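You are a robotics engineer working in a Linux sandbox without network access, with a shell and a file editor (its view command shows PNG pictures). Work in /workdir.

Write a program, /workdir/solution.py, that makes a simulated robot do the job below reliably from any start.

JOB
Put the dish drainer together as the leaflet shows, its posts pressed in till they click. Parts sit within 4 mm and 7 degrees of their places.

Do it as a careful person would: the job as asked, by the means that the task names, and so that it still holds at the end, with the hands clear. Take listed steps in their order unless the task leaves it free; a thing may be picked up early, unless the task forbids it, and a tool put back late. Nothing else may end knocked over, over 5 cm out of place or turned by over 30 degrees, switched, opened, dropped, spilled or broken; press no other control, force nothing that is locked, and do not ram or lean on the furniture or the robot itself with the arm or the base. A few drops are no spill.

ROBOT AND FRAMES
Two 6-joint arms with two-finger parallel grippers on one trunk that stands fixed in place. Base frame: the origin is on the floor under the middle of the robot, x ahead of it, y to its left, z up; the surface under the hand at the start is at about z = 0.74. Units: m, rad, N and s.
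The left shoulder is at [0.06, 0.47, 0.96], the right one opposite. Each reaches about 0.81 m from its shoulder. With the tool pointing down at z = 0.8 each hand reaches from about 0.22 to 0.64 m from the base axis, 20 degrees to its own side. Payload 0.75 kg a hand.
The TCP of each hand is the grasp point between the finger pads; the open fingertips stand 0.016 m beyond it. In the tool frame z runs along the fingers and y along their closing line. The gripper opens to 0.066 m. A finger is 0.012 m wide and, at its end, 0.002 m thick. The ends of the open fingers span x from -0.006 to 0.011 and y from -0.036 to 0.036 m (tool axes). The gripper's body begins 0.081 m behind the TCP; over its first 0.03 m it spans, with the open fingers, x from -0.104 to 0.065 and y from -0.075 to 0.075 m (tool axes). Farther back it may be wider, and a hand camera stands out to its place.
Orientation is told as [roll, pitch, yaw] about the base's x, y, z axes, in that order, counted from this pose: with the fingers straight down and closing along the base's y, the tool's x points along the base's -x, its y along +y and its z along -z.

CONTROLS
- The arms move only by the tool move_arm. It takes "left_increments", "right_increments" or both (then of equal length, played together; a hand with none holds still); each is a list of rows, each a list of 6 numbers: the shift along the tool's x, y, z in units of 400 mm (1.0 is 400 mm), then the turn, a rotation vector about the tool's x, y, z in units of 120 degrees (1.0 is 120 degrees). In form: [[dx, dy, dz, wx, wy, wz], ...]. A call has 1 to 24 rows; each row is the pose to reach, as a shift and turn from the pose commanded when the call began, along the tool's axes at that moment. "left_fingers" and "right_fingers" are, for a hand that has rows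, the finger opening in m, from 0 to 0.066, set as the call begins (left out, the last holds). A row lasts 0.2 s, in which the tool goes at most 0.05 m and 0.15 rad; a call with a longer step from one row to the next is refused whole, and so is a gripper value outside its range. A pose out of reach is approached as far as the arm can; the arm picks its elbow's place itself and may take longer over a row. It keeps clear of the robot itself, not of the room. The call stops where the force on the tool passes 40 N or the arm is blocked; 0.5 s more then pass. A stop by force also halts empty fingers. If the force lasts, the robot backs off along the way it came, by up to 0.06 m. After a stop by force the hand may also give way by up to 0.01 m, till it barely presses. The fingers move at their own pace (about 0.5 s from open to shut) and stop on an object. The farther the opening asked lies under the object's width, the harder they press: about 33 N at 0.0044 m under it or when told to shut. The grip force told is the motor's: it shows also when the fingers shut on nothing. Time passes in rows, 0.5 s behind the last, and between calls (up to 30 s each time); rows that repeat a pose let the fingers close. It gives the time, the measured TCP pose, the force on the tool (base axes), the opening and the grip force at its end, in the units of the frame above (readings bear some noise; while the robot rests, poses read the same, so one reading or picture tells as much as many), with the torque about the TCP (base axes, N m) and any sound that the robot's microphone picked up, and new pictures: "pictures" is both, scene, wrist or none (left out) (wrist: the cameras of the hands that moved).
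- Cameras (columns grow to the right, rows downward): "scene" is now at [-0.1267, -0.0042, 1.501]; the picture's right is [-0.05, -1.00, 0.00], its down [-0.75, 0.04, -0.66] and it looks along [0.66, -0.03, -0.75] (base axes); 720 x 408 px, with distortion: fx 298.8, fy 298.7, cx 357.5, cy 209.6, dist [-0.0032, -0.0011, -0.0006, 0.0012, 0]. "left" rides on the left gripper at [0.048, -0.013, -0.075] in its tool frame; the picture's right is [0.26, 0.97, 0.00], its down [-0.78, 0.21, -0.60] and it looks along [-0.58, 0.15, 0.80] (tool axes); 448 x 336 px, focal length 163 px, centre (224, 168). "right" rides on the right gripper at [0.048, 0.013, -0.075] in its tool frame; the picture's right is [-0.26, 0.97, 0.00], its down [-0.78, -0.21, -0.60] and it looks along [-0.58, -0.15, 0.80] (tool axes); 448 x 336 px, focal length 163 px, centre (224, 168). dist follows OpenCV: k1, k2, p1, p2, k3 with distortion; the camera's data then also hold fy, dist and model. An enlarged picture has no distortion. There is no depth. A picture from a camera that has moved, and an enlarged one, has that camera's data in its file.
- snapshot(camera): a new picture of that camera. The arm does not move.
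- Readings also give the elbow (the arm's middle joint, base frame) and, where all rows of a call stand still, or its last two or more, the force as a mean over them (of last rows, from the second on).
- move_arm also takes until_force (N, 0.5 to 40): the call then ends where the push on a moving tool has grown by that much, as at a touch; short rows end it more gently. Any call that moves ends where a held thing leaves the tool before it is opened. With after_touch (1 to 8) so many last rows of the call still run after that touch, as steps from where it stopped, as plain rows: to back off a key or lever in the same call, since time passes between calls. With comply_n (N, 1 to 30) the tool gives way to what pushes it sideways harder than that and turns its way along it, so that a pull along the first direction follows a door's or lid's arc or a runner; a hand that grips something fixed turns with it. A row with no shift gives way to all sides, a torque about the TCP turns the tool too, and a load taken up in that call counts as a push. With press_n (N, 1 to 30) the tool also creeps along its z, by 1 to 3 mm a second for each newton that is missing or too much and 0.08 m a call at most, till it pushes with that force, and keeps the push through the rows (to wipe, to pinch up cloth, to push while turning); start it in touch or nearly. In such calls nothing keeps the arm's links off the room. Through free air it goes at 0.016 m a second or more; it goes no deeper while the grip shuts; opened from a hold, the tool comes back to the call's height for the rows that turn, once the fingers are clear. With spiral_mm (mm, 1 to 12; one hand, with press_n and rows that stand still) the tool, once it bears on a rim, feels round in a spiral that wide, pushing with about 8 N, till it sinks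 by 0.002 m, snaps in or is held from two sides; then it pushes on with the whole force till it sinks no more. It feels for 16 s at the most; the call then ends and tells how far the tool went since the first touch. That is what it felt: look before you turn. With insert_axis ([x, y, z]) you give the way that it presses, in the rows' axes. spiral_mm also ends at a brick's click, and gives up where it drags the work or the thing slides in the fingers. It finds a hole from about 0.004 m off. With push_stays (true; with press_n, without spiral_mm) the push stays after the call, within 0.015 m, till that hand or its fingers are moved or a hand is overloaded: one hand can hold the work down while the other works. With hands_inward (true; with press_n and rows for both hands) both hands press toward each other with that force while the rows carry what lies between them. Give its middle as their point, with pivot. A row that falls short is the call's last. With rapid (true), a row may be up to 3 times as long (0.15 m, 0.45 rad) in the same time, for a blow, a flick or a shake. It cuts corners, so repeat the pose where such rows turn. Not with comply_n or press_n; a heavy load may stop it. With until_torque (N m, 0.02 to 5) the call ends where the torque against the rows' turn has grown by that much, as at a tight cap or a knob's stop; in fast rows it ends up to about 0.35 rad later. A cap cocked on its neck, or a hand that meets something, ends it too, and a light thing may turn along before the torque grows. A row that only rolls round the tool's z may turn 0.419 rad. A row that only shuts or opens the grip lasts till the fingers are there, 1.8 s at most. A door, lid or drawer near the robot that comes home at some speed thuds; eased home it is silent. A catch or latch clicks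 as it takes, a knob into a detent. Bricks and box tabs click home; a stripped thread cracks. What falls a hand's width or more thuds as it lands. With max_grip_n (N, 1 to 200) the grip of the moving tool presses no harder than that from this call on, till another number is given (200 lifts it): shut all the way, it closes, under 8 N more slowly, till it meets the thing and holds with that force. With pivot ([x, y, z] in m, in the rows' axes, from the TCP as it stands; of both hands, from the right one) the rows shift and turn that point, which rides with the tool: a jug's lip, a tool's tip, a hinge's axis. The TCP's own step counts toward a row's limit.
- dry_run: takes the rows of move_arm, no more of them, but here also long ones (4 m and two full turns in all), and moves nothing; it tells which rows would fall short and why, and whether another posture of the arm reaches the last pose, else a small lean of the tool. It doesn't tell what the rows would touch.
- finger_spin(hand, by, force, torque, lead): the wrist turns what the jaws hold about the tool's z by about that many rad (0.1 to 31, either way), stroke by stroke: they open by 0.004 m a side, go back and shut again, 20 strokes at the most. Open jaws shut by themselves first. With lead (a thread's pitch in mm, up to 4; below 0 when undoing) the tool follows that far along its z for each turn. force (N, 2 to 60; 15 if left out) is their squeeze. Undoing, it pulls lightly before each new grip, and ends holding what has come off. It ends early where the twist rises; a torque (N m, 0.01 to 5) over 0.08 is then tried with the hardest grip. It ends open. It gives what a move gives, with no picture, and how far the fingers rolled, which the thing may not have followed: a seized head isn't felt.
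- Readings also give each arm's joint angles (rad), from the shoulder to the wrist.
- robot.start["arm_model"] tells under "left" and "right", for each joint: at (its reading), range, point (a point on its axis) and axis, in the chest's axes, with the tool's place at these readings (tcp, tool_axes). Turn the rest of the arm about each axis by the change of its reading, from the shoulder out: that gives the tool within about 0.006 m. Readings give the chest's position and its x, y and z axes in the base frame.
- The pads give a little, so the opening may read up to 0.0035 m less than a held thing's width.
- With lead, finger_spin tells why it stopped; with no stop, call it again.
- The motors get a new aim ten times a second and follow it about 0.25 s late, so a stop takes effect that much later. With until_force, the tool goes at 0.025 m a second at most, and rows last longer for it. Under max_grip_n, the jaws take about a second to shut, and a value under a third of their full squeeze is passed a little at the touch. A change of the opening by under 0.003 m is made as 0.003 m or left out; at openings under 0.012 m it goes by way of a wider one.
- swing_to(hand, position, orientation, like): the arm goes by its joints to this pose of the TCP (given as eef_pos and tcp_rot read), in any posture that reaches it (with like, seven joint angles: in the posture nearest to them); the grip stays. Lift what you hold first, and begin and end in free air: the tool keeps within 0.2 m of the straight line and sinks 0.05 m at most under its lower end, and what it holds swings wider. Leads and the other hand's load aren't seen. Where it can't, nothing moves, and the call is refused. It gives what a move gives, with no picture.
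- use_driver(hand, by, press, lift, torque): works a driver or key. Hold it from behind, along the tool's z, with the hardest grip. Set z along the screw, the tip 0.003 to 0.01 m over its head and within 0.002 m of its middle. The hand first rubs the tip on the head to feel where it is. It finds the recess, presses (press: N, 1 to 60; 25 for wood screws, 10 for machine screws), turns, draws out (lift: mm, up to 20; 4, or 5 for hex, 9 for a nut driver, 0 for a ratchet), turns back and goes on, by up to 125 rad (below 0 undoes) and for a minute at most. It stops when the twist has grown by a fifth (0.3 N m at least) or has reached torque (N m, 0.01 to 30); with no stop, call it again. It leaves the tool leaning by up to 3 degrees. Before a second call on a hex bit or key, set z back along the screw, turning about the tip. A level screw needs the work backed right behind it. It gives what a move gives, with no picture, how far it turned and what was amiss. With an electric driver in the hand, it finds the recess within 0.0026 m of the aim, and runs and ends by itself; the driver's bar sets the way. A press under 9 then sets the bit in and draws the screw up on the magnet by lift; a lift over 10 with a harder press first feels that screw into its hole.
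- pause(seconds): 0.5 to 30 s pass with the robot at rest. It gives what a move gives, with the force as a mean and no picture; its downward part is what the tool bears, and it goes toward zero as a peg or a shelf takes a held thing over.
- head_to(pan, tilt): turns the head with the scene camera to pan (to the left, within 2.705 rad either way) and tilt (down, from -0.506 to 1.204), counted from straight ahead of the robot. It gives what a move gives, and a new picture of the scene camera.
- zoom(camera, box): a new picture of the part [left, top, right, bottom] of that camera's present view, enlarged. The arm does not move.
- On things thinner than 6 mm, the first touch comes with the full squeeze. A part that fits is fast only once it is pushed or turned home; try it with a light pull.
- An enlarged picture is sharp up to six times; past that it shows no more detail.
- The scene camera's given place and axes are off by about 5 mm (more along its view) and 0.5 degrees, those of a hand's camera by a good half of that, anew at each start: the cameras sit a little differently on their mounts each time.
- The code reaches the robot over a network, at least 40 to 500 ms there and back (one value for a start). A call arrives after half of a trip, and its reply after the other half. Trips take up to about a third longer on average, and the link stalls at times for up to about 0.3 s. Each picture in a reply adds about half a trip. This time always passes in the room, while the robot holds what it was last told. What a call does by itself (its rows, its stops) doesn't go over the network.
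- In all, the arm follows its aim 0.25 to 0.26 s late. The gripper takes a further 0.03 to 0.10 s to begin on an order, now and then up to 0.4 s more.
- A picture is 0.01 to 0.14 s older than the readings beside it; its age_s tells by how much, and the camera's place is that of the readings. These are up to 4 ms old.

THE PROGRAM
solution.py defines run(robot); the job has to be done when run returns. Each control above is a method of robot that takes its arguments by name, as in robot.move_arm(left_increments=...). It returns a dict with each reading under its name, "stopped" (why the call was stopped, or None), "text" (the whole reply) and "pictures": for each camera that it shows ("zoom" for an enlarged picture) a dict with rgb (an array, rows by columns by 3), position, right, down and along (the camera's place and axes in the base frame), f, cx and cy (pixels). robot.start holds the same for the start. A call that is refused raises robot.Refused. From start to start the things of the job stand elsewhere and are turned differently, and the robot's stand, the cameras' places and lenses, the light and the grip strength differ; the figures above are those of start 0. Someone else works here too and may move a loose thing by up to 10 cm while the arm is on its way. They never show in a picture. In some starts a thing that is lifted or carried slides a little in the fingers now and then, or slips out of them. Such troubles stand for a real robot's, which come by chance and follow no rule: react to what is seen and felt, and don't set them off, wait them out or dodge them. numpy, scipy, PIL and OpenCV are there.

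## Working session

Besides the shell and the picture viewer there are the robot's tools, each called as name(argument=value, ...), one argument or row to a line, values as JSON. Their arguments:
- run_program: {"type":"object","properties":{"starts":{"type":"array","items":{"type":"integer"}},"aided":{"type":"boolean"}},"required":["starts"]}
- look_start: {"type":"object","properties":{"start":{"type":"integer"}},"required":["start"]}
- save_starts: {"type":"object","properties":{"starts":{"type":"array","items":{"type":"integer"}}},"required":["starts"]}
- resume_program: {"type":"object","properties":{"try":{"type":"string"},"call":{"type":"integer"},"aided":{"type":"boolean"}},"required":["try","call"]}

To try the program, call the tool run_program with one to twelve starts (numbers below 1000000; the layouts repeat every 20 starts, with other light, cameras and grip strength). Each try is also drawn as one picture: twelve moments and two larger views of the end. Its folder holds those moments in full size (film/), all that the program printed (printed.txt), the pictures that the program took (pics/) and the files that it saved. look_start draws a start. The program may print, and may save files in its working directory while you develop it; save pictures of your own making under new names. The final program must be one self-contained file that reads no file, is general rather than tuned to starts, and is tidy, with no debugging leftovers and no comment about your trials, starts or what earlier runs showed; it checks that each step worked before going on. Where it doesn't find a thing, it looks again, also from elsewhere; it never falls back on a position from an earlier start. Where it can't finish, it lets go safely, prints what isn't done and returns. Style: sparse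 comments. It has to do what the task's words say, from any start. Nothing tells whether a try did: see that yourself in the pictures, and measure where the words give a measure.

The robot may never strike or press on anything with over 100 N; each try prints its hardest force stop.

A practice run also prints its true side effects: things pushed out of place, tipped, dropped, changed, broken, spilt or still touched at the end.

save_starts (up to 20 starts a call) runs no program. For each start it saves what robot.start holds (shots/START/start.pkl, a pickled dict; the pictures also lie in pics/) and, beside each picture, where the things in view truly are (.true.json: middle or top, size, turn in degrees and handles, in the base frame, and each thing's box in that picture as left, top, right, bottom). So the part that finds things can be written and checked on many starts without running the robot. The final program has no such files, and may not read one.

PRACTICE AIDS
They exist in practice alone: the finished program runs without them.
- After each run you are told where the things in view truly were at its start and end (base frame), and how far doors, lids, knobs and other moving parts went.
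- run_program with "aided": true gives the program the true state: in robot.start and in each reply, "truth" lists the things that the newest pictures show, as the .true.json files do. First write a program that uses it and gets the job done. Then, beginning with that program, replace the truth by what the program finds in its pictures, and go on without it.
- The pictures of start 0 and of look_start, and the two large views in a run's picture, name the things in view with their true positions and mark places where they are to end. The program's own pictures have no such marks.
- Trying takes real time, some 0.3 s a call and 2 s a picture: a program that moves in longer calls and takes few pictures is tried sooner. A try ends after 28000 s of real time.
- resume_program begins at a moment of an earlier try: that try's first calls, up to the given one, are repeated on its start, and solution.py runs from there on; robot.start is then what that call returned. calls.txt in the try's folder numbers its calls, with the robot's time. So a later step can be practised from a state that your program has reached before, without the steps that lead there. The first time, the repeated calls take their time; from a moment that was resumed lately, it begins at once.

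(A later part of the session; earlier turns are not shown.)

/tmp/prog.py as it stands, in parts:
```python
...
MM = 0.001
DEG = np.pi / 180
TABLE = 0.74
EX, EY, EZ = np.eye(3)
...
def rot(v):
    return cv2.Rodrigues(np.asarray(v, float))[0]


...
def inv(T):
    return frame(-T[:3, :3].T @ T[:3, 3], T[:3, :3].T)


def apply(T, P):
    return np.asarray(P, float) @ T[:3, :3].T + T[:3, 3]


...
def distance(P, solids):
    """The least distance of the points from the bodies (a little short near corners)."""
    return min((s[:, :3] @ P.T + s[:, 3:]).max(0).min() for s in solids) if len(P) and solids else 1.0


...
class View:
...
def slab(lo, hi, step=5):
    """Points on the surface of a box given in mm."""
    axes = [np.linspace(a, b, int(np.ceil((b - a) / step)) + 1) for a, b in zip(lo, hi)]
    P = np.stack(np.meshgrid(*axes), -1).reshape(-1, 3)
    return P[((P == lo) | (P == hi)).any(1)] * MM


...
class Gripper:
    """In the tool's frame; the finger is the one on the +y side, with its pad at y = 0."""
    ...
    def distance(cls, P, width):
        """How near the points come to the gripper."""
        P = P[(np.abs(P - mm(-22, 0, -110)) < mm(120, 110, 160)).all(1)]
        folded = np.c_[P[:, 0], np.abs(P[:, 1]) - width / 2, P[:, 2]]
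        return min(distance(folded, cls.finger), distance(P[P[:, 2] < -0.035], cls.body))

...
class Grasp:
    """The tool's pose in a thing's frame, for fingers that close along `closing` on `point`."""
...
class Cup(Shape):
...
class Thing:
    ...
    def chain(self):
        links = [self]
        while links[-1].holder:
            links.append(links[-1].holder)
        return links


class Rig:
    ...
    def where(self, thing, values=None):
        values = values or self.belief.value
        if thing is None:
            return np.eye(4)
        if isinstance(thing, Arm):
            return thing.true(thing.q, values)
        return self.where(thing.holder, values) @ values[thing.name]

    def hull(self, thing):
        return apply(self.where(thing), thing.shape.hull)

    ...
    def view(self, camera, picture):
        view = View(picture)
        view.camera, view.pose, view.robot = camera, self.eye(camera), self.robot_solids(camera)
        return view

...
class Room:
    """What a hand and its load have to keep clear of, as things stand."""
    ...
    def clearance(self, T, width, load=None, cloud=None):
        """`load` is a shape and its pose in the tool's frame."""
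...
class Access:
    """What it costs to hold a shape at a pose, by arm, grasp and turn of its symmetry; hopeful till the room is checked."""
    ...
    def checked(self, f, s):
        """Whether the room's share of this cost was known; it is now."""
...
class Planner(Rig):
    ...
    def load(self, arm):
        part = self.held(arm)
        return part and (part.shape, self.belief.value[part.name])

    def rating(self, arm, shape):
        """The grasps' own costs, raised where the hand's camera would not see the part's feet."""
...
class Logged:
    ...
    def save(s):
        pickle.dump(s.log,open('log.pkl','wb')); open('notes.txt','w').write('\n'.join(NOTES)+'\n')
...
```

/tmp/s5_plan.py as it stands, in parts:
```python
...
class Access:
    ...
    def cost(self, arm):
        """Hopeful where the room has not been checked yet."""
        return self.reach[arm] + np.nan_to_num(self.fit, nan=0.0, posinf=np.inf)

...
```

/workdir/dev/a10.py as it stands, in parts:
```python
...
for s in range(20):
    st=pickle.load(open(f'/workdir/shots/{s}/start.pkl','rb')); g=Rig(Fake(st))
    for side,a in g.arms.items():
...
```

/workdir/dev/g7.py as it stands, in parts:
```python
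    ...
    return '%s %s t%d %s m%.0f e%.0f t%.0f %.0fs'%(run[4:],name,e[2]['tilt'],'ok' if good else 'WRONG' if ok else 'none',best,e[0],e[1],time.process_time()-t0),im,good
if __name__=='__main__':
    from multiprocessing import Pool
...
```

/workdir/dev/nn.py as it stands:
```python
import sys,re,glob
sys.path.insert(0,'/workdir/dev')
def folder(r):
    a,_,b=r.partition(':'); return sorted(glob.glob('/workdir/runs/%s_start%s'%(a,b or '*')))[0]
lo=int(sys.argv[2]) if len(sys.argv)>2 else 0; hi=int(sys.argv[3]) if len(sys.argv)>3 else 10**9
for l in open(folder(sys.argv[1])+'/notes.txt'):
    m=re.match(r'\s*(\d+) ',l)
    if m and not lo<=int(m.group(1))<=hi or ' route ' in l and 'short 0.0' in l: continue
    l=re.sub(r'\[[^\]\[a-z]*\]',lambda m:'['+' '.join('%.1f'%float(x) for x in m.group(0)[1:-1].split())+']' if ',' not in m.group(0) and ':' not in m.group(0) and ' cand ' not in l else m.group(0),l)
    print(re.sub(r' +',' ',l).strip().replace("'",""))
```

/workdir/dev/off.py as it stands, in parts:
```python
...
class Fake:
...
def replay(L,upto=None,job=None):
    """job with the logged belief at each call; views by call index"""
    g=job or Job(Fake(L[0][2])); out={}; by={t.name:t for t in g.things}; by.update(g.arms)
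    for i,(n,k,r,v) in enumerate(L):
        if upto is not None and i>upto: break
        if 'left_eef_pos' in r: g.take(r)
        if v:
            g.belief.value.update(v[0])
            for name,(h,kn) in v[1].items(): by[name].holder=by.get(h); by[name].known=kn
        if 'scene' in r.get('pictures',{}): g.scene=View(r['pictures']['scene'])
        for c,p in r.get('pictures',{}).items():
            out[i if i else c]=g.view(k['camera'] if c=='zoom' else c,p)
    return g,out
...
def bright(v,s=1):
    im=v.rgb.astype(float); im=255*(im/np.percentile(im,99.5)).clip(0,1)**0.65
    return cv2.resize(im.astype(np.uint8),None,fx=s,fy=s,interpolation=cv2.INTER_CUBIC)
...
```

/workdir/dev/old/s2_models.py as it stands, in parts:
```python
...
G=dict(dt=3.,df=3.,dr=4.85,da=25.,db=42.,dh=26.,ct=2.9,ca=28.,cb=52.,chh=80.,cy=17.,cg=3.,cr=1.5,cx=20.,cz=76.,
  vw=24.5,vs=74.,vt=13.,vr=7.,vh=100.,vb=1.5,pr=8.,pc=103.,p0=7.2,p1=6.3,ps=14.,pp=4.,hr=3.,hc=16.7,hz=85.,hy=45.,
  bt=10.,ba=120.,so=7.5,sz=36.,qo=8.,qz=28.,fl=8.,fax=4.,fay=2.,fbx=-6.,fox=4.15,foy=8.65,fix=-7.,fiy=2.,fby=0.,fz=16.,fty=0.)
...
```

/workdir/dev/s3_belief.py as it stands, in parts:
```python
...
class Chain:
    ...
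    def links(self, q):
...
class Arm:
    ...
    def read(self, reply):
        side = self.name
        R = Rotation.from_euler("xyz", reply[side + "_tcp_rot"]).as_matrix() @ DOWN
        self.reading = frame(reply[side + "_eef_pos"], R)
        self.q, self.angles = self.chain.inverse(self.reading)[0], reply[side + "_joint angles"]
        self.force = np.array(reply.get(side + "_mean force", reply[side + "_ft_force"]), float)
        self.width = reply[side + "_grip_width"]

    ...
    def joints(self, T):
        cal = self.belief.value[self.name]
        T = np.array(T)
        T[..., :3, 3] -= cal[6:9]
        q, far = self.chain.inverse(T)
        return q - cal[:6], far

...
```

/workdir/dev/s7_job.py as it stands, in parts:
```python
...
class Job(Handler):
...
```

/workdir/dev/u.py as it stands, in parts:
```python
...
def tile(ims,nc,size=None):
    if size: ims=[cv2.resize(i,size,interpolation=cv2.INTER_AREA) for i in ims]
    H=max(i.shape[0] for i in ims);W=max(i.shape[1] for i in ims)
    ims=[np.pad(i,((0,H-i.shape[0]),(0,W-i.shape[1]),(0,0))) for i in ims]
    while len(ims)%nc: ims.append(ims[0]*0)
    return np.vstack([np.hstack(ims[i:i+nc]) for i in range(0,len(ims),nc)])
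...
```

```bash
cd /workdir/dev; cat > k3.py <<'E'
from off import *
def lastpic(run,idx,cam='scene'):
    L=load(run)
    i=max(k for k in range(idx+1) if L[k][0]=='zoom' and (L[k][1]['camera']=='scene')==(cam=='scene'))
    return bright(View(L[i][2]['pictures']['zoom']))
if __name__=='__main__':
    ims=[]
    for a in sys.argv[1:]:
        r,s,i=a.split(':'); L=load(r+':'+s); i=int(i)
        i=max(k for k in range(i+1) if L[k][0]=='zoom')
        im=bright(View(L[i][2]['pictures']['zoom'])); im=cv2.resize(im,None,fx=300/im.shape[0],fy=300/im.shape[0],interpolation=cv2.INTER_AREA); cv2.putText(im,'%s:%s:%d'%(r,s,i),(3,14),0,0.5,(255,0,0),1); ims.append(im)
    save('v',tile(ims,3))
E
grep -n "zoom" ../runs/035_start1/calls.txt | sed -n '1,3p'; python nn.py 035:1 211 232 | grep -v cand | cut -c1-150; python k3.py 035:1:182 035:1:213 035:1:214 035:2:143 035:2:285 035:4:56 035:4:213 035:13:438 035:13:501
```

```text
5:5 8.0 s zoom
6:6 8.6 s zoom
7:7 9.1 s zoom
214 see post board [scene] 0 s0.68 n223 m69 x0.4
214 see divider 2 [right, scene] 0 s0.25 n144 m-10 x2.5
214 see divider 2 [right, scene] 1 s0.40 n113 m0 x1.5
214 TROUBLE the divider 2 is not where it was
217 see base [scene] 0 s0.85 n505 m167 x0.6
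218 see hoop board [scene] 0 s0.75 n316 m119 x0.3
219 see post board [scene] 0 s0.70 n237 m78 x0.5
220 see divider 2 [scene] 0 s0.14 n80 m-9 x1.0
220 see divider 2 [scene] 1 s0.32 n86 m-0 x3.5
220 see divider 2 [scene] 0 s0.21 n80 m-6 x3.0
220 see divider 2 [scene] 1 s0.23 n77 m-4 x2.0
223 see divider 2 [scene, right] 0 s0.15 n171 m-17 x1.4
223 see divider 2 [scene, right] 1 s0.28 n168 m-5 x3.3
223 see divider 2 [scene, right] 0 s0.15 n171 m-17 x1.3
223 see divider 2 [scene, right] 1 s0.20 n167 m-14 x2.0
227 see divider 2 [scene, left] 0 s0.17 n170 m-14 x3.0
227 see divider 2 [scene, left] 1 s0.27 n166 m-7 x4.0
227 see divider 2 [scene, left] 0 s0.16 n169 m-16 x3.0
227 see divider 2 [scene, left] 1 s0.22 n164 m-8 x3.9
229 see divider 2 [scene] 0 s0.13 n80 m-9 x2.1
229 see divider 2 [scene] 1 s0.34 n86 m2 x3.6
229 see divider 2 [scene] 0 s0.22 n80 m-6 x1.9
229 see divider 2 [scene] 1 s0.35 n88 m1 x3.3
232 see divider 2 [scene, right] 0 s0.14 n171 m-18 x1.3
232 see divider 2 [scene, right] 1 s0.27 n166 m-5 x3.4
232 see divider 2 [scene, right] 0 s0.16 n169 m-16 x1.3
232 see divider 2 [scene, right] 1 s0.27 n169 m-5 x3.1
```

View /workdir/pics/v.png

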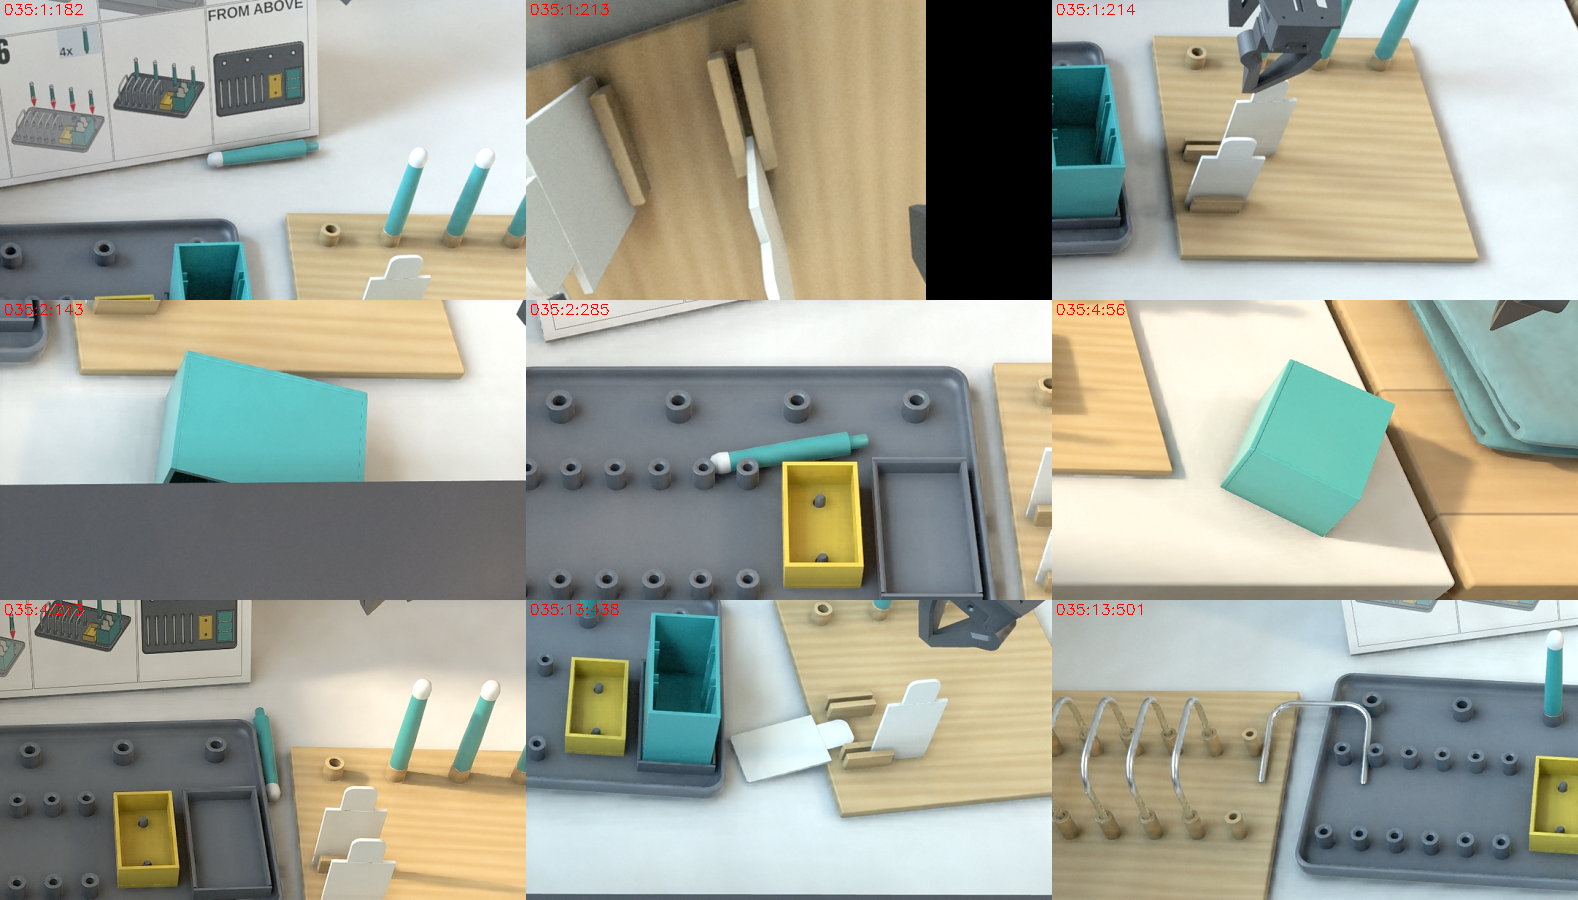

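```bash
cd /workdir/dev; cat > k4.py <<'E'
from off import *
import off
def state(run,i):
    fs=[int(f.split('_')[-1][:-4]) for f in glob.glob(folder(run)+'/state_*.pkl')]; k=max(f for f in fs if f<=i)
    class U(_U):
        def find_class(s,m,n): return globals()[n] if n in globals() and m not in('numpy','builtins','copyreg') and not m.startswith('numpy') else super().find_class(m,n)
    g=U(open(folder(run)+'/state_%d.pkl'%k,'rb')).load(); g.by={t.name:t for t in g.things}
    for t in g.things: t.shape=next((u.shape for u in g.things if type(u.shape) is type(t.shape) and getattr(u.shape,'new',0)),None) or type(t.shape)(); t.shape.new=1
    for a in g.arms.values(): a.ratings={}
    L=load(run); j=max(n for n in range(k+2) if 'scene' in L[n][2].get('pictures',{}) or L[n][0]=='zoom' and L[n][1]['camera']=='scene')
    g.zoom=lambda *a:g.view('scene',L[j][2]['pictures'].get('zoom') or L[j][2]['pictures']['scene'])
    return g
def why(g,part):
    arms=list(g.arms.values()); sh=part.shape; room=Room(g,None,[part]); T=g.where(part)
    A=Access(arms,room,sh,sh.grasps,T,0.02); own=np.array([g.rating(a,sh) for a in arms]); free=A.cost+own[:,:,None]
    print(part.name,'at',g.hull(part).mean(0),'z axis',T[:3,2],'reachable',np.isfinite(free).any(0).sum())
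    rows=[]
    for f,s in zip(*np.nonzero(np.isfinite(free).any(0))):
        A.checked(f,s); t=A.tools[f,s]; G=sh.grasps[f]
        rows.append((-room.clearance(t,G.opening),f,s,free[:,f,s],(A.cost+own[:,:,None])[:,f,s],np.arccos(-t[2,2])/DEG))
    for r in sorted(rows,key=lambda r:r[0])[:5]: print('   clear %.1f'%(-r[0]/MM),*r[1:5],'lean %.0f'%r[5])
if __name__=='__main__':
    for a in sys.argv[1:]:
        r,s,i,name=a.split(':'); g=state(r+':'+s,int(i)); why(g,g.by[name])
E
python k4.py "035:1:185:post 1" "035:2:148:cutlery cup" "035:2:316:post 1" "035:4:61:cutlery cup" "035:4:216:post 1" "035:13:441:divider 2"; python nn.py 035:4 300 321 | grep -v "cand\|rival" | cut -c1-220; python nn.py 035:13 320 328 | grep -v "cand\|rival" | cut -c1-220
```

```text
320 TEXT stopped in row 6 (left hand): the arm was blocked (upper arm on something outside); the commanded pose is now the measured one [the left upper arm leant on something, up to 35 N]
320 TROUBLE the left hand was stopped on its way
321 TEXT None [the left upper arm leant on something, up to 22 N]
327 TEXT stopped in row 9 (left hand): the arm was blocked (upper arm on something outside); the commanded pose is now the measured one [the left upper arm leant on something, up to 46 N]
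327 TROUBLE the left hand was stopped on its way
328 TEXT None [the left upper arm leant on something, up to 30 N]Traceback (most recent call last):
  File "/workdir/dev/k4.py", line 24, in <module>
    r,s,i,name=a.split(':'); g=state(r+':'+s,int(i)); why(g,g.by[name])
                               ~~~~~^^^^^^^^^^^^^^^^
  File "/workdir/dev/k4.py", line 5, in state
    class U(_U):
            ^^
NameError: name '_U' is not defined
```

```bash
cd /workdir/dev; sed -i 's/class U(_U):/class U(off._U):/' k4.py; python k4.py "035:1:185:post 1" "035:2:148:cutlery cup" "035:2:316:post 1" "035:4:61:cutlery cup" "035:4:216:post 1" "035:13:441:divider 2"; cat > k5.py <<'E'
from off import *
for run,idx in (('035:4',320),('035:13',327)):
    L=load(run); g=Job(Fake(L[0][2])); a=g.arms['left']
    for i in range(idx-3,idx+2):
        r=L[i][2]
        if 'left_eef_pos' in r: a.read(r); print(i,L[i][0],r['left_eef_pos'],a.q,r['left_elbow'],a.chain.links(a.q)[1])
print(a.chain.range.T)
for run in sorted(glob.glob('/workdir/runs/03[0-4]_*')):
    try: L=pickle.load(open(run+'/log.pkl','rb'))
    except Exception: continue
    E={s:np.array([r[s+'_elbow'] for n,k,r,_ in L if s+'_elbow' in r]) for s in ('left','right')}
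    print(run[-12:],'L x %.3f y %.3f'%(E['left'][:,0].min(),E['left'][:,1].max()),'R x %.3f y %.3f'%(E['right'][:,0].min(),E['right'][:,1].min()),end=' | ')
E
python k5.py
```

```text
post 1 at [ 0.64 -0.17  0.75] z axis [-0.16  0.99 -0.03] reachable 2
   clear -39.3 41 16 [ inf 6.97] [inf inf] lean 28
   clear -58.8 38 16 [ inf 5.35] [inf inf] lean 20
cutlery cup at [ 0.23 -0.28  0.77] z axis [ 0.96 -0.29  0.01] reachable 2
   clear -0.3 66 1 [ inf 2.43] [inf inf] lean 65
   clear -12.8 59 0 [inf 3.1] [inf inf] lean 65
post 1 at [ 0.44 -0.04  0.76] z axis [-0.14  0.99 -0.02] reachable 99
   clear 1.2 32 19 [4.64  inf] [inf inf] lean 39
   clear 1.1 31 19 [7.33  inf] [inf inf] lean 39
   clear 0.8 34 18 [4.3 inf] [inf inf] lean 25
   clear 0.6 33 18 [7.11  inf] [inf inf] lean 25
   clear -0.5 29 19 [7.77  inf] [inf inf] lean 49
cutlery cup at [ 0.35 -0.51  0.77] z axis [0.56 0.83 0.01] reachable 0
post 1 at [ 0.58 -0.16  0.75] z axis [-1.   -0.02 -0.02] reachable 35
   clear 1.0 33 17 [ inf 6.86] [inf inf] lean 25
   clear 0.9 31 17 [ inf 7.59] [inf inf] lean 35
   clear 0.6 35 17 [ inf 6.76] [inf inf] lean 15
   clear 0.5 38 17 [ inf 4.66] [inf inf] lean 9
   clear -1.4 37 17 [ inf 6.88] [inf inf] lean 9
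divider 2 at [ 0.37 -0.2   0.75] z axis [ 0.24 -0.96  0.12] reachable 20
   clear -0.5 39 0 [ inf 4.02] [inf inf] lean 8
   clear -1.9 38 0 [ inf 4.32] [inf inf] lean 8
   clear -3.9 40 0 [ inf 4.32] [inf inf] lean 6
   clear -3.9 41 0 [ inf 4.02] [inf inf] lean 6
   clear -6.2 43 0 [ inf 4.14] [inf inf] lean 16
319 move_arm [0.2653, 0.2065, 0.997] [ 0.9  -0.21  2.04  0.02  1.07  0.1 ] [0.057, 0.4742, 1.2664] [0.24 0.25 1.19]
320 move_arm [0.2739, 0.2952, 0.997] [ 0.67 -0.38  2.18  0.02  1.14  0.03] [0.0158, 0.5049, 1.2611] [0.24 0.32 1.19]
321 move_arm [0.3128, 0.4599, 1.0218] [ 0.04 -0.32  2.03 -0.    1.46  0.13] [0.0207, 0.4721, 1.263] [0.32 0.46 1.22]
326 move_arm [0.3226, 0.4552, 1.0206] [ 0.06 -0.34  2.05  0.    1.39  0.13] [0.0181, 0.4718, 1.2628] [0.31 0.46 1.22]
327 move_arm [0.2427, 0.4152, 0.9939] [ 0.31 -0.75  2.43 -0.01  1.19 -0.01] [-0.0931, 0.5179, 1.221] [0.19 0.43 1.19]
328 move_arm [0.3214, 0.4549, 1.0227] [ 0.05 -0.34  2.05  0.    1.39  0.13] [0.015, 0.472, 1.263] [0.31 0.46 1.22]
[[-3.05 -1.82  0.03 -3.05 -1.83 -3.05]
 [ 3.05  1.22  3.11  3.05  2.2   3.05]]
/030_start44 L x 0.020 y 0.477 R x 0.017 y -0.472 | /030_start55 L x 0.019 y 0.476 R x 0.015 y -0.578 | /030_start67 L x 0.020 y 0.495 R x 0.018 y -0.508 | /030_start70 L x 0.018 y 0.475 R x 0.011 y -0.517 | /030_start71 L x -0.076 y 0.503 R x -0.086 y -0.504 | /030_start77 L x 0.020 y 0.474 R x 0.018 y -0.473 | /030_start78 L x 0.020 y 0.474 R x 0.017 y -0.471 | /030_start79 L x 0.014 y 0.478 R x 0.013 y -0.473 | /031_start84 L x 0.023 y 0.477 R x 0.020 y -0.472 | /031_start87 L x 0.020 y 0.494 R x 0.020 y -0.486 | /031_start90 L x 0.022 y 0.475 R x 0.012 y -0.517 | /031_start99 L x 0.021 y 0.477 R x 0.019 y -0.472 | s/032_start1 L x 0.021 y 0.479 R x 0.018 y -0.485 | /032_start13 L x 0.013 y 0.476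 R x 0.018 y -0.478 | s/032_start2 L x 0.021 y 0.472 R x 0.021 y -0.473 | s/032_start4 L x 0.020 y 0.478 R x -0.008 y -0.472 | s/032_start5 L x 0.021 y 0.493 R x 0.018 y -0.472 | s/032_start9 L x 0.018 y 0.480 R x 0.003 y -0.489 | 033_start101 L x 0.017 y 0.478 R x 0.017 y -0.472 | 033_start102 L x 0.020 y 0.471 R x 0.019 y -0.474 | 033_start103 L x 0.018 y 0.473 R x 0.018 y -0.472 | 033_start106 L x 0.022 y 0.477 R x 0.018 y -0.471 | 033_start108 L x 0.022 y 0.478 R x 0.019 y -0.477 | 033_start112 L x 0.023 y 0.477 R x 0.020 y -0.473 | 033_start116 L x 0.022 y 0.486 R x 0.018 y -0.472 | 033_start120 L x 0.024 y 0.478 R x 0.020 y -0.522 | 034_start106 L x 0.017 y 0.477 R x 0.020 y -0.472 | 034_start124 L x 0.022 y 0.477 R x 0.020 y -0.472 | 034_start127 L x 0.017 y 0.494 R x 0.019 y -0.472 | 034_start129 L x 0.013 y 0.492 R x 0.019 y -0.472 | 034_start135 L x -0.099 y 0.516 R x -0.102 y -0.522 | 034_start138 L x 0.023 y 0.474 R x 0.019 y -0.472 | 034_start141 L x 0.018 y 0.478 R x -0.103 y -0.527 | /034_start71 L x 0.023 y 0.472 R x 0.020 y -0.472 | 
```

```bash
cd /workdir/dev; ls ../runs/035_start4/film; python - <<'E'
from off import *
ims=[]
for s in (4,13,15,11,7,9):
    st=pickle.load(open(f'/workdir/shots/{s}/start.pkl','rb')); im=bright(View(st['pictures']['scene'])); cv2.putText(im,str(s),(300,20),0,0.7,(255,0,0),2); ims.append(im[:,:480])
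save('v',tile(ims,3))
E
```

```text
00_0s.png
01_46s.png
02_82s.png
03_133s.png
04_188s.png
05_268s.png
06_377s.png
07_549s.png
08_827s.png
09_988s.png
10_1178s.png
11_1372s.png
```

View /workdir/pics/v.png

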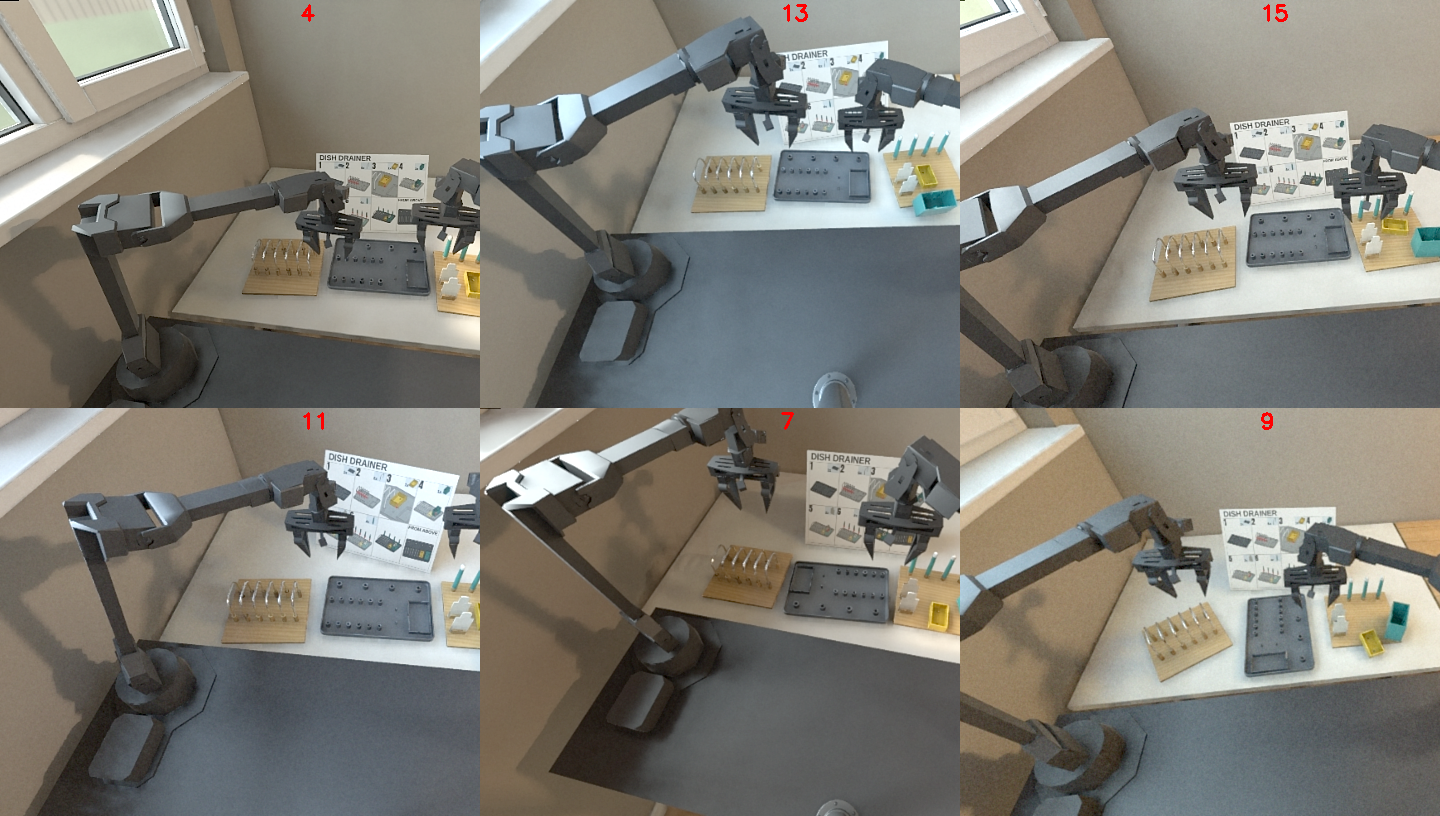

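View /workdir/runs/035_start4/film.png

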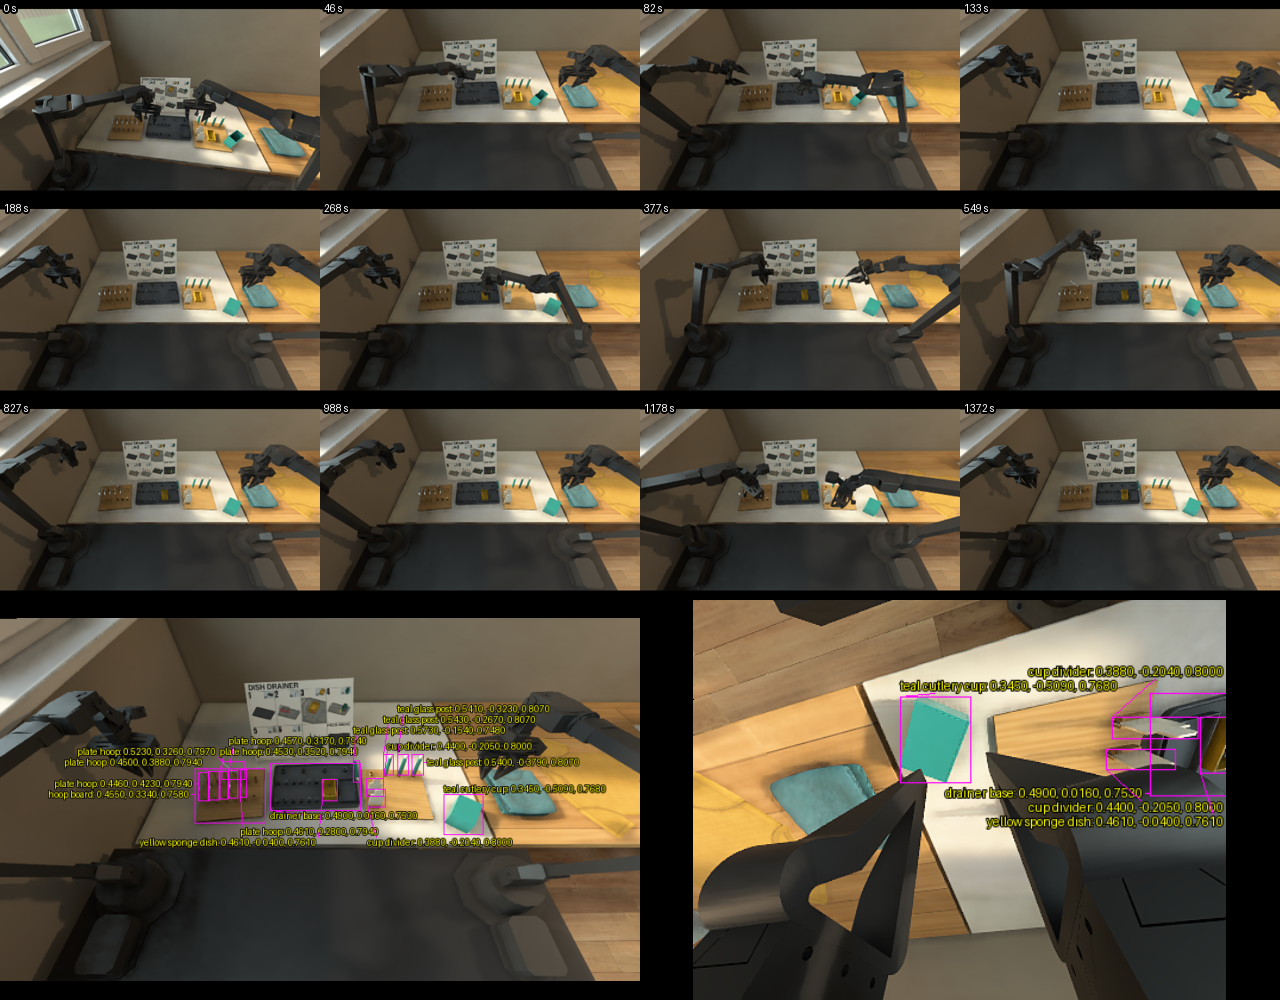

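```bash
cd /workdir/dev; grep -l "leant\|blocked (" ../runs/0*/notes.txt; python - <<'E'
from k4 import *
g=state('035:4',61); p=g.cup; sh=p.shape; a=g.arms['right']; r=g.rating(a,sh)
room=Room(g,None,[p]); A=Access([a],room,sh,sh.grasps,g.where(p),0.02)
for f,G in enumerate(sh.grasps):
    if G.cost>=4 and G.width<0.01:
        T=A.tools[f]
        print(f,'%.1f'%r[f],'fit %.1f'%(Gripper.distance(apply(inv(G.pose),sh.cloud),G.opening)/MM),A.cost[0,f],[('%.0f'%(np.arccos(-t[2,2])/DEG),'%.0f'%((apply(t,G.outline)[:,2].min()-TABLE)/MM),a.joints(t)[0]) for t in T][0])
E
```

```text
../runs/014_start14/notes.txt
../runs/030_start67/notes.txt
../runs/034_start135/notes.txt
../runs/035_start13/notes.txt
../runs/035_start4/notes.txt
94 inf fit -5.7 [0.21  inf] ('25', '9', array([ 0.27,  0.44,  2.18, -0.36,  0.93, -0.45]))
95 inf fit -5.7 [0.21  inf] ('25', '9', array([ 0.26,  0.43,  2.19, -0.36,  0.92,  2.69]))
96 inf fit -5.5 [0.34  inf] ('33', '9', array([ 0.32,  0.52,  2.09, -0.39,  1.07, -0.39]))
97 inf fit -4.6 [0.34  inf] ('33', '9', array([ 0.31,  0.51,  2.11, -0.4 ,  1.07,  2.75]))
98 inf fit -2.3 [0.5 inf] ('41', '9', array([ 0.36,  0.61,  2.01, -0.42,  1.21, -0.34]))
99 inf fit -1.3 [0.5 inf] ('41', '8', array([ 0.35,  0.59,  2.03, -0.43,  1.21,  2.79]))
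100 inf fit 1.5 [inf inf] ('49', '-9', array([ 0.39,  0.7 ,  1.93, -0.45,  1.34, -0.31]))
101 inf fit 2.4 [0.69  inf] ('49', '9', array([ 0.38,  0.68,  1.94, -0.45,  1.34,  2.82]))
102 inf fit 2.4 [ inf 0.74] ('129', '-152', array([ 0.39,  1.48,  1.39, -0.77,  2.5 , -0.27]))
103 inf fit 1.5 [inf inf] ('129', '-148', array([ 0.39,  1.47,  1.39, -0.77,  2.51,  2.86]))
104 inf fit -1.3 [ inf 0.54] ('137', '-173', array([ 0.36,  1.54,  1.38, -0.81,  2.59, -0.27]))
105 inf fit -2.3 [ inf 0.53] ('137', '-169', array([ 0.36,  1.53,  1.38, -0.82,  2.6 ,  2.86]))
106 inf fit -4.6 [ inf 0.37] ('145', '-190', array([ 0.32,  1.59,  1.39, -0.86,  2.69, -0.26]))
107 inf fit -5.5 [ inf 0.36] ('145', '-187', array([ 0.33,  1.58,  1.38, -0.86,  2.7 ,  2.87]))
108 inf fit -5.7 [ inf 0.23] ('153', '-203', array([ 0.27,  1.63,  1.4 , -0.89,  2.78, -0.23]))
109 inf fit -5.7 [ inf 0.22] ('153', '-200', array([ 0.28,  1.62,  1.4 , -0.9 ,  2.79,  2.89]))
```

```bash
cd /workdir/dev; grep -h -B2 -A1 "leant\|blocked (" ../runs/030_start67/notes.txt ../runs/034_start135/notes.txt | cut -c1-260; grep -h " TEXT" ../runs/03[0-4]*/notes.txt | sed -E 's/^ *[0-9]+ +//; s/[0-9]+(\.[0-9]+)?/N/g' | sort | uniq -c | sort -rn | cut -c1-250
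```

```text
 398   route right h 0.81 short 0.0
 400 ADRIFT [  0.22  66.87  12.22  21.75 -89.91 -15.25] [ 0.4 -3.4  2.6]
 401  TEXT stopped (right hand): the arm was blocked (hand on the robot's body); the commanded pose is now the measured one []
 404   see sponge dish ['right', 'scene', 'left'] 0 s0.63 n156 x1.3
--
 404   standing [ 8.26 47.9   0.85]
 409 ADRIFT [  0.5   70.74  40.02  21.71 -77.14 -22.47] [0.4 0.  2.8]
 410  TEXT stopped (right hand): the arm was blocked (hand on the robot's body); the commanded pose is now the measured one []
 420 ADRIFT [  6.76  90.18  44.12  16.93 -83.32 -27.56] [-0.2 -0.9 -3.7]
--
 426   sink h 49.8 [-2.19  5.06] [ 1.02 -0.12  0.39] [ 1.7 -0.7  2.1]
 427 ADRIFT [ 11.71  47.88  14.92   7.12 -90.78  -7.28] [ 1.  -1.4  2.4]
 428  TEXT stopped (right hand): the arm was blocked (hand on the robot's body); the commanded pose is now the measured one []
 428   sink h 49.5 [-2.24  4.92] [ 0.9  -0.05  0.4 ] [1.7 3.4 0.3]
--
 433   sink h 48.1 [-3.34  1.46] [0.   0.27 0.44] [1.7 0.3 1.8]
 434 ADRIFT [ 12.92  95.26  23.48  19.18 -91.29 -19.6 ] [1.  0.7 3.2]
 435  TEXT stopped (right hand): the arm was blocked (hand on the robot's body); the commanded pose is now the measured one []
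 435   sink h 47.6 [-3.81  1.26] [-0.05  0.38  0.44] [1.2 3.5 0.9]
--
 439   sink h 47.2 [-3.97  0.18] [-0.28  0.39  0.51] [-0.1 -3.1  0.7]
 440 ADRIFT [ 12.62  80.23  24.31  18.38 -76.5  -18.35] [ 0.7 -2.5  1.2]
 441  TEXT stopped (right hand): the arm was blocked (hand on the robot's body); the commanded pose is now the measured one []
 441   sink h 46.7 [-4.65 -0.35] [-0.39  0.51  0.52] [2.3 2.9 1.8]
--
 447   sink h 45.8 [-4.88 -1.4 ] [-0.68  0.47  0.48] [ 1.  -0.7  2.9]
 448 ADRIFT [ 20.47 105.59  34.11  19.8  -84.61 -15.72] [ 1.  -0.4  2.2]
 449  TEXT stopped (right hand): the arm was blocked (hand on the robot's body); the commanded pose is now the measured one []
 449   sink h 45.3 [-5.32 -1.55] [-0.9   0.65  0.55] [1.6 3.6 0.2]
 453  TEXT stopped (right hand): the arm was blocked (hand on the robot's body); the commanded pose is now the measured one []
 457   see sponge dish ['scene', 'right'] 0 s0.26 n265 x3.3
--
  19   route right h 0.74 short 0.0
  20   route left h 0.74 short 0.0
  21  TEXT None ['the left upper arm leant on something, up to 22 N']
  22   cand base 10.7 [0.61 0.09 0.74] 154 0 s0.16 n326 m-28 x1.5
--
  22   cand base 10.4 [0.56 0.08 0.74] 167 0 s0.16 n231 m-18 x0.9
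  22   route left h 0.74 short 0.0
  23  TEXT None ['the left upper arm leant on something, up to 22 N']
  23   route right h 0.74 short 0.0
     96 TEXT None ['heard: snap']
     11 TEXT None ['heard: thud']
      7 TEXT stopped (right hand): the arm was blocked (hand on the robot's body); the commanded pose is now the measured one []
      3 TEXT stopped in row N (right hand): the held thing left the tool; the commanded pose is now the measured one ['heard: thud']
      2 TEXT stopped in row N (left hand): the held thing left the tool; the commanded pose is now the measured one []
      2 TEXT None ['the left upper arm leant on something, up to N N']
      1 TEXT None ['heard: thud, thud, thud, thud']
```

```bash
cd /workdir/dev; cat > k6.py <<'E'
from off import *
for run in sorted(glob.glob('/workdir/runs/0[23]*_*')):
    try: L=pickle.load(open(run+'/log.pkl','rb'))
    except Exception: continue
    for i,(n,k,r,v) in enumerate(L):
        if 'left the tool' in str(r.get('stopped')):
            s='left' if 'left hand' in r['stopped'] else 'right'
            j=max(m for m in range(i) if L[m][1].get(s+'_fingers')==0.0)
            print(run[-12:],i,[t for t,(h,_) in v[1].items() if h==s],r['stopped'][:20],'since grip %.1f s'%(r['clock']-L[j][2]['clock']),np.array(r[s+'_eef_pos'])-L[j][2][s+'_eef_pos'],'w %.1f'%(L[j][2][s+'_grip_width']*1e3))
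E
python k6.py
```

```text
/021_start14 470 ['post 2'] stopped in row 3 (ri since grip 50.6 s [-0.01  0.31 -0.05] w 12.7
/030_start71 476 ['cutlery cup'] stopped in row 8 (ri since grip 4.5 s [-0.    0.01  0.13] w 55.2
033_start101 396 ['hoop 6'] stopped in row 4 (le since grip 56.8 s [-0.04 -0.26  0.02] w 4.6
033_start101 465 ['cutlery cup'] stopped in row 8 (ri since grip 5.2 s [0.02 0.03 0.12] w 55.1
033_start106 458 ['cutlery cup'] stopped in row 8 (ri since grip 4.0 s [-0.    0.    0.12] w 55.1
034_start129 179 ['hoop 3'] stopped in row 4 (le since grip 10.3 s [-0.   -0.    0.02] w 4.8
```

```bash
cd /workdir/dev; python - <<'E'
from off import *
sh=Cup()
dense=np.vstack([slab(*b,2) for b in sh.boxes])
for p in (24,30,36,42,48,54):
    for s in (1,-1):
        row=[]
        for x in (-15,-13,-11,-9):
            ok=[z for z in np.arange(84,55,-1) for G in [Grasp((x,50.5,z),s*EY,rot(p*DEG*EY)@-EZ,3,0,depth=10)] if Gripper.distance(apply(inv(G.pose),dense),G.opening)>3.1*MM]
            G=Grasp((x,50.5,min(ok) if ok else 80),s*EY,rot(p*DEG*EY)@-EZ,3,0,depth=10)
            row.append('x%d z%s low%.0f'%(x,min(ok) if ok else None,apply(G.pose,G.outline)[:,0].min()/MM+28))
        print(p,s,row)
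E
```

```text
24 1 ['x-15 zNone low-13', 'x-13 z58 low-11', 'x-11 z58 low-9', 'x-9 z60 low-7']
24 -1 ['x-15 z58 low-53', 'x-13 z58 low-51', 'x-11 z59 low-49', 'x-9 z61 low-47']
30 1 ['x-15 zNone low-3', 'x-13 z62 low-1', 'x-11 z63 low1', 'x-9 z65 low3']
30 -1 ['x-15 zNone low-39', 'x-13 z63 low-37', 'x-11 z64 low-35', 'x-9 z66 low-33']
36 1 ['x-15 z84 low5', 'x-13 z67 low7', 'x-11 z68 low9', 'x-9 z70 low11']
36 -1 ['x-15 z84 low-25', 'x-13 z68 low-23', 'x-11 z69 low-21', 'x-9 z71 low-19']
42 1 ['x-15 z84 low5', 'x-13 z72 low7', 'x-11 z73 low9', 'x-9 z74 low11']
42 -1 ['x-15 z84 low-10', 'x-13 z73 low-8', 'x-11 z74 low-6', 'x-9 z75 low-4']
48 1 ['x-15 z83 low5', 'x-13 z77 low7', 'x-11 z77 low9', 'x-9 z78 low11']
48 -1 ['x-15 z83 low5', 'x-13 z77 low7', 'x-11 z78 low9', 'x-9 z79 low11']
54 1 ['x-15 z82 low5', 'x-13 z80 low7', 'x-11 z81 low9', 'x-9 z81 low11']
54 -1 ['x-15 z82 low5', 'x-13 z81 low7', 'x-11 z82 low9', 'x-9 z82 low11']
```

```bash
cd /workdir/dev; python nn.py 035:2 287 312 | grep -v "cand\|rival" | cut -c1-130;  echo; python nn.py 035:13 503 600 | grep -v "cand\|rival\|see base\|see [a-z]* board\|see cutl\|see spon\|see divi" | cut -c1-130
```

```text
287 FOUND post 1 [441.7 -37.8 759.2] tilt 91 False
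287 plan [7.5 left 32]
287 plan [7.5 left 32]
287 FETCH post 1 left 7.48 lean 40 [7.7 0.0 79.5]
291 see post 1 [left, scene] 0 s0.85 n143 m55 x1.6
298 sink h 7.0 [-1.6 0.5] [0.3 0.5 0.0] [-1.9 1.3 0.4]
299 sink h 5.4 [-2.1 1.5] [0.2 0.4 -0.0] [-5.7 6.8 5.5]
300 sink h 4.7 [-1.8 2.3] [0.5 0.3 -0.1] [-1.7 3.5 5.8]
301 sink h 4.6 [-1.9 2.3] [0.6 0.2 -0.2] [2.3 -0.5 7.0]
302 sink h 4.6 [-2.1 2.3] [0.8 0.1 -0.3] [0.7 1.8 9.7]
302 grip 27.7 [-2.1 2.3 -4.6] [0.8 0.1 -0.3]
308 TROUBLE the hand did not get hold of the post 1
311 see base [scene] 0 s0.84 n568 m180 x0.7
312 see hoop board [scene] 0 s0.75 n314 m122 x0.3

503 FOUND hoop 1 [488.0 193.4 758.5] tilt 83 False
504 plan [11.8 left 78, 0.1 left 11]
504 FETCH hoop 1 left 11.80 lean 26 [15.1 37.3 79.5]
509 see hoop 1 [left, scene] 0 s0.73 n313 m80 x2.1
516 sink h 6.7 [-0.3 -0.4] [-0.0 0.3 0.1] [2.1 -0.2 0.7]
517 sink h 5.6 [-1.7 0.6] [0.2 0.3 0.1] [-6.6 4.4 4.5]
518 sink h 5.3 [-2.4 0.8] [0.3 0.5 0.2] [-1.1 2.4 7.5]
519 sink h 5.2 [-2.4 1.0] [0.4 0.5 -0.1] [-3.5 4.0 11.3]
519 grip 19.8 [-2.4 1.0 -5.2] [0.4 0.5 -0.1]
525 TROUBLE the hand did not get hold of the hoop 1
532 see hoop 1 [scene] 0 s0.69 n159 m39 x0.4
534 plan [14.4 left 37, 7.9 left 43]
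534 FETCH hoop 1 left 14.43 lean 9 [13.0 45.0 59.5]
538 see hoop 1 [left, scene] 0 s0.65 n277 m59 x1.5
538 see hoop 1 [left, scene] 1 s0.65 n273 m59 x0.5
544 sink h 7.9 [-1.5 1.2] [0.3 0.0 -0.3] [1.5 -1.2 0.2]
545 sink h 5.4 [-1.3 1.1] [0.5 0.2 -0.2] [1.0 -0.9 1.7]
546 sink h -0.1 [-0.9 -0.5] [0.1 0.1 -0.2] [-0.6 0.3 1.8]
547 sink h -3.0 [-0.3 -0.7] [-0.0 -0.1 -0.3] [-1.1 1.1 1.3]
548 sink h -3.1 [-0.5 -0.7] [-0.1 -0.1 0.2] [-3.9 2.9 4.4]
549 grip 5.1 [-0.5 -0.7 3.1] [-0.1 -0.1 0.2]
551 DELIVER hoop 1 inf False
551 TROUBLE the hoop 1 cannot be brought to its place
562 examine [0.21, 0.14, 0.55, 0.62, 0.60, 0.60, 0.46, 0.54, 0.41]
564 DELIVER hoop 1 inf False
564 TROUBLE the hoop 1 cannot be brought to its place
569 examine [0.27, 0.27, 0.58, 0.61, 0.64, 0.61, 0.20, 0.24, 0.49]
571 DELIVER hoop 1 inf False
571 TROUBLE the hoop 1 cannot be brought to its place
576 examine [0.22, 0.25, 0.59, 0.64, 0.67, 0.65, 0.24, 0.20, 0.34]
578 DELIVER hoop 1 inf False
578 TROUBLE the hoop 1 cannot be brought to its place
583 examine [0.21, 0.25, 0.61, 0.63, 0.64, 0.63, 0.38, 0.22, 0.31]
585 DELIVER hoop 1 inf False
585 TROUBLE the hoop 1 cannot be brought to its place
585 FAILED hoop 1 the hoop 1 cannot be brought to its place
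586 DELIVER hoop 1 inf True
587 sink h 265.2 [2.3 -0.3] [-0.0 0.0 -0.1] [-1.5 0.1 -2.3]
588 sink h 258.7 [1.7 -0.1] [0.1 0.4 -0.1] [0.5 -0.2 1.9]
589 sink h 251.1 [1.3 0.9] [0.0 0.5 -0.1] [0.1 0.2 1.4]
590 sink h 242.9 [0.6 0.9] [0.1 0.3 -0.1] [0.2 0.0 1.8]
591 sink h 234.1 [-0.7 -0.6] [0.1 0.1 0.3] [-0.1 0.1 1.6]
592 sink h 227.1 [-0.3 -0.6] [0.1 0.1 0.3] [0.1 0.1 1.7]
593 sink h 219.0 [0.8 0.3] [0.1 0.0 -0.1] [0.5 0.2 1.9]
594 sink h 210.4 [1.0 -0.0] [0.1 0.0 -0.2] [-0.0 -0.2 1.9]
595 sink h 202.5 [1.3 -0.0] [0.1 0.0 -0.2] [0.2 0.1 1.4]
596 sink h 193.8 [0.0 -0.5] [0.0 -0.2 0.2] [0.3 0.2 1.8]
597 sink h 186.7 [0.1 -0.3] [0.1 -0.2 0.2] [-0.1 -0.4 1.9]
598 sink h 179.0 [0.0 -0.2] [0.1 -0.2 0.2] [0.4 -0.2 1.9]
599 sink h 170.9 [0.3 -0.4] [0.1 -0.1 0.2] [0.3 -0.1 1.9]
600 sink h 162.6 [0.2 0.1] [0.1 -0.3 -0.1] [0.2 0.3 1.8]
```

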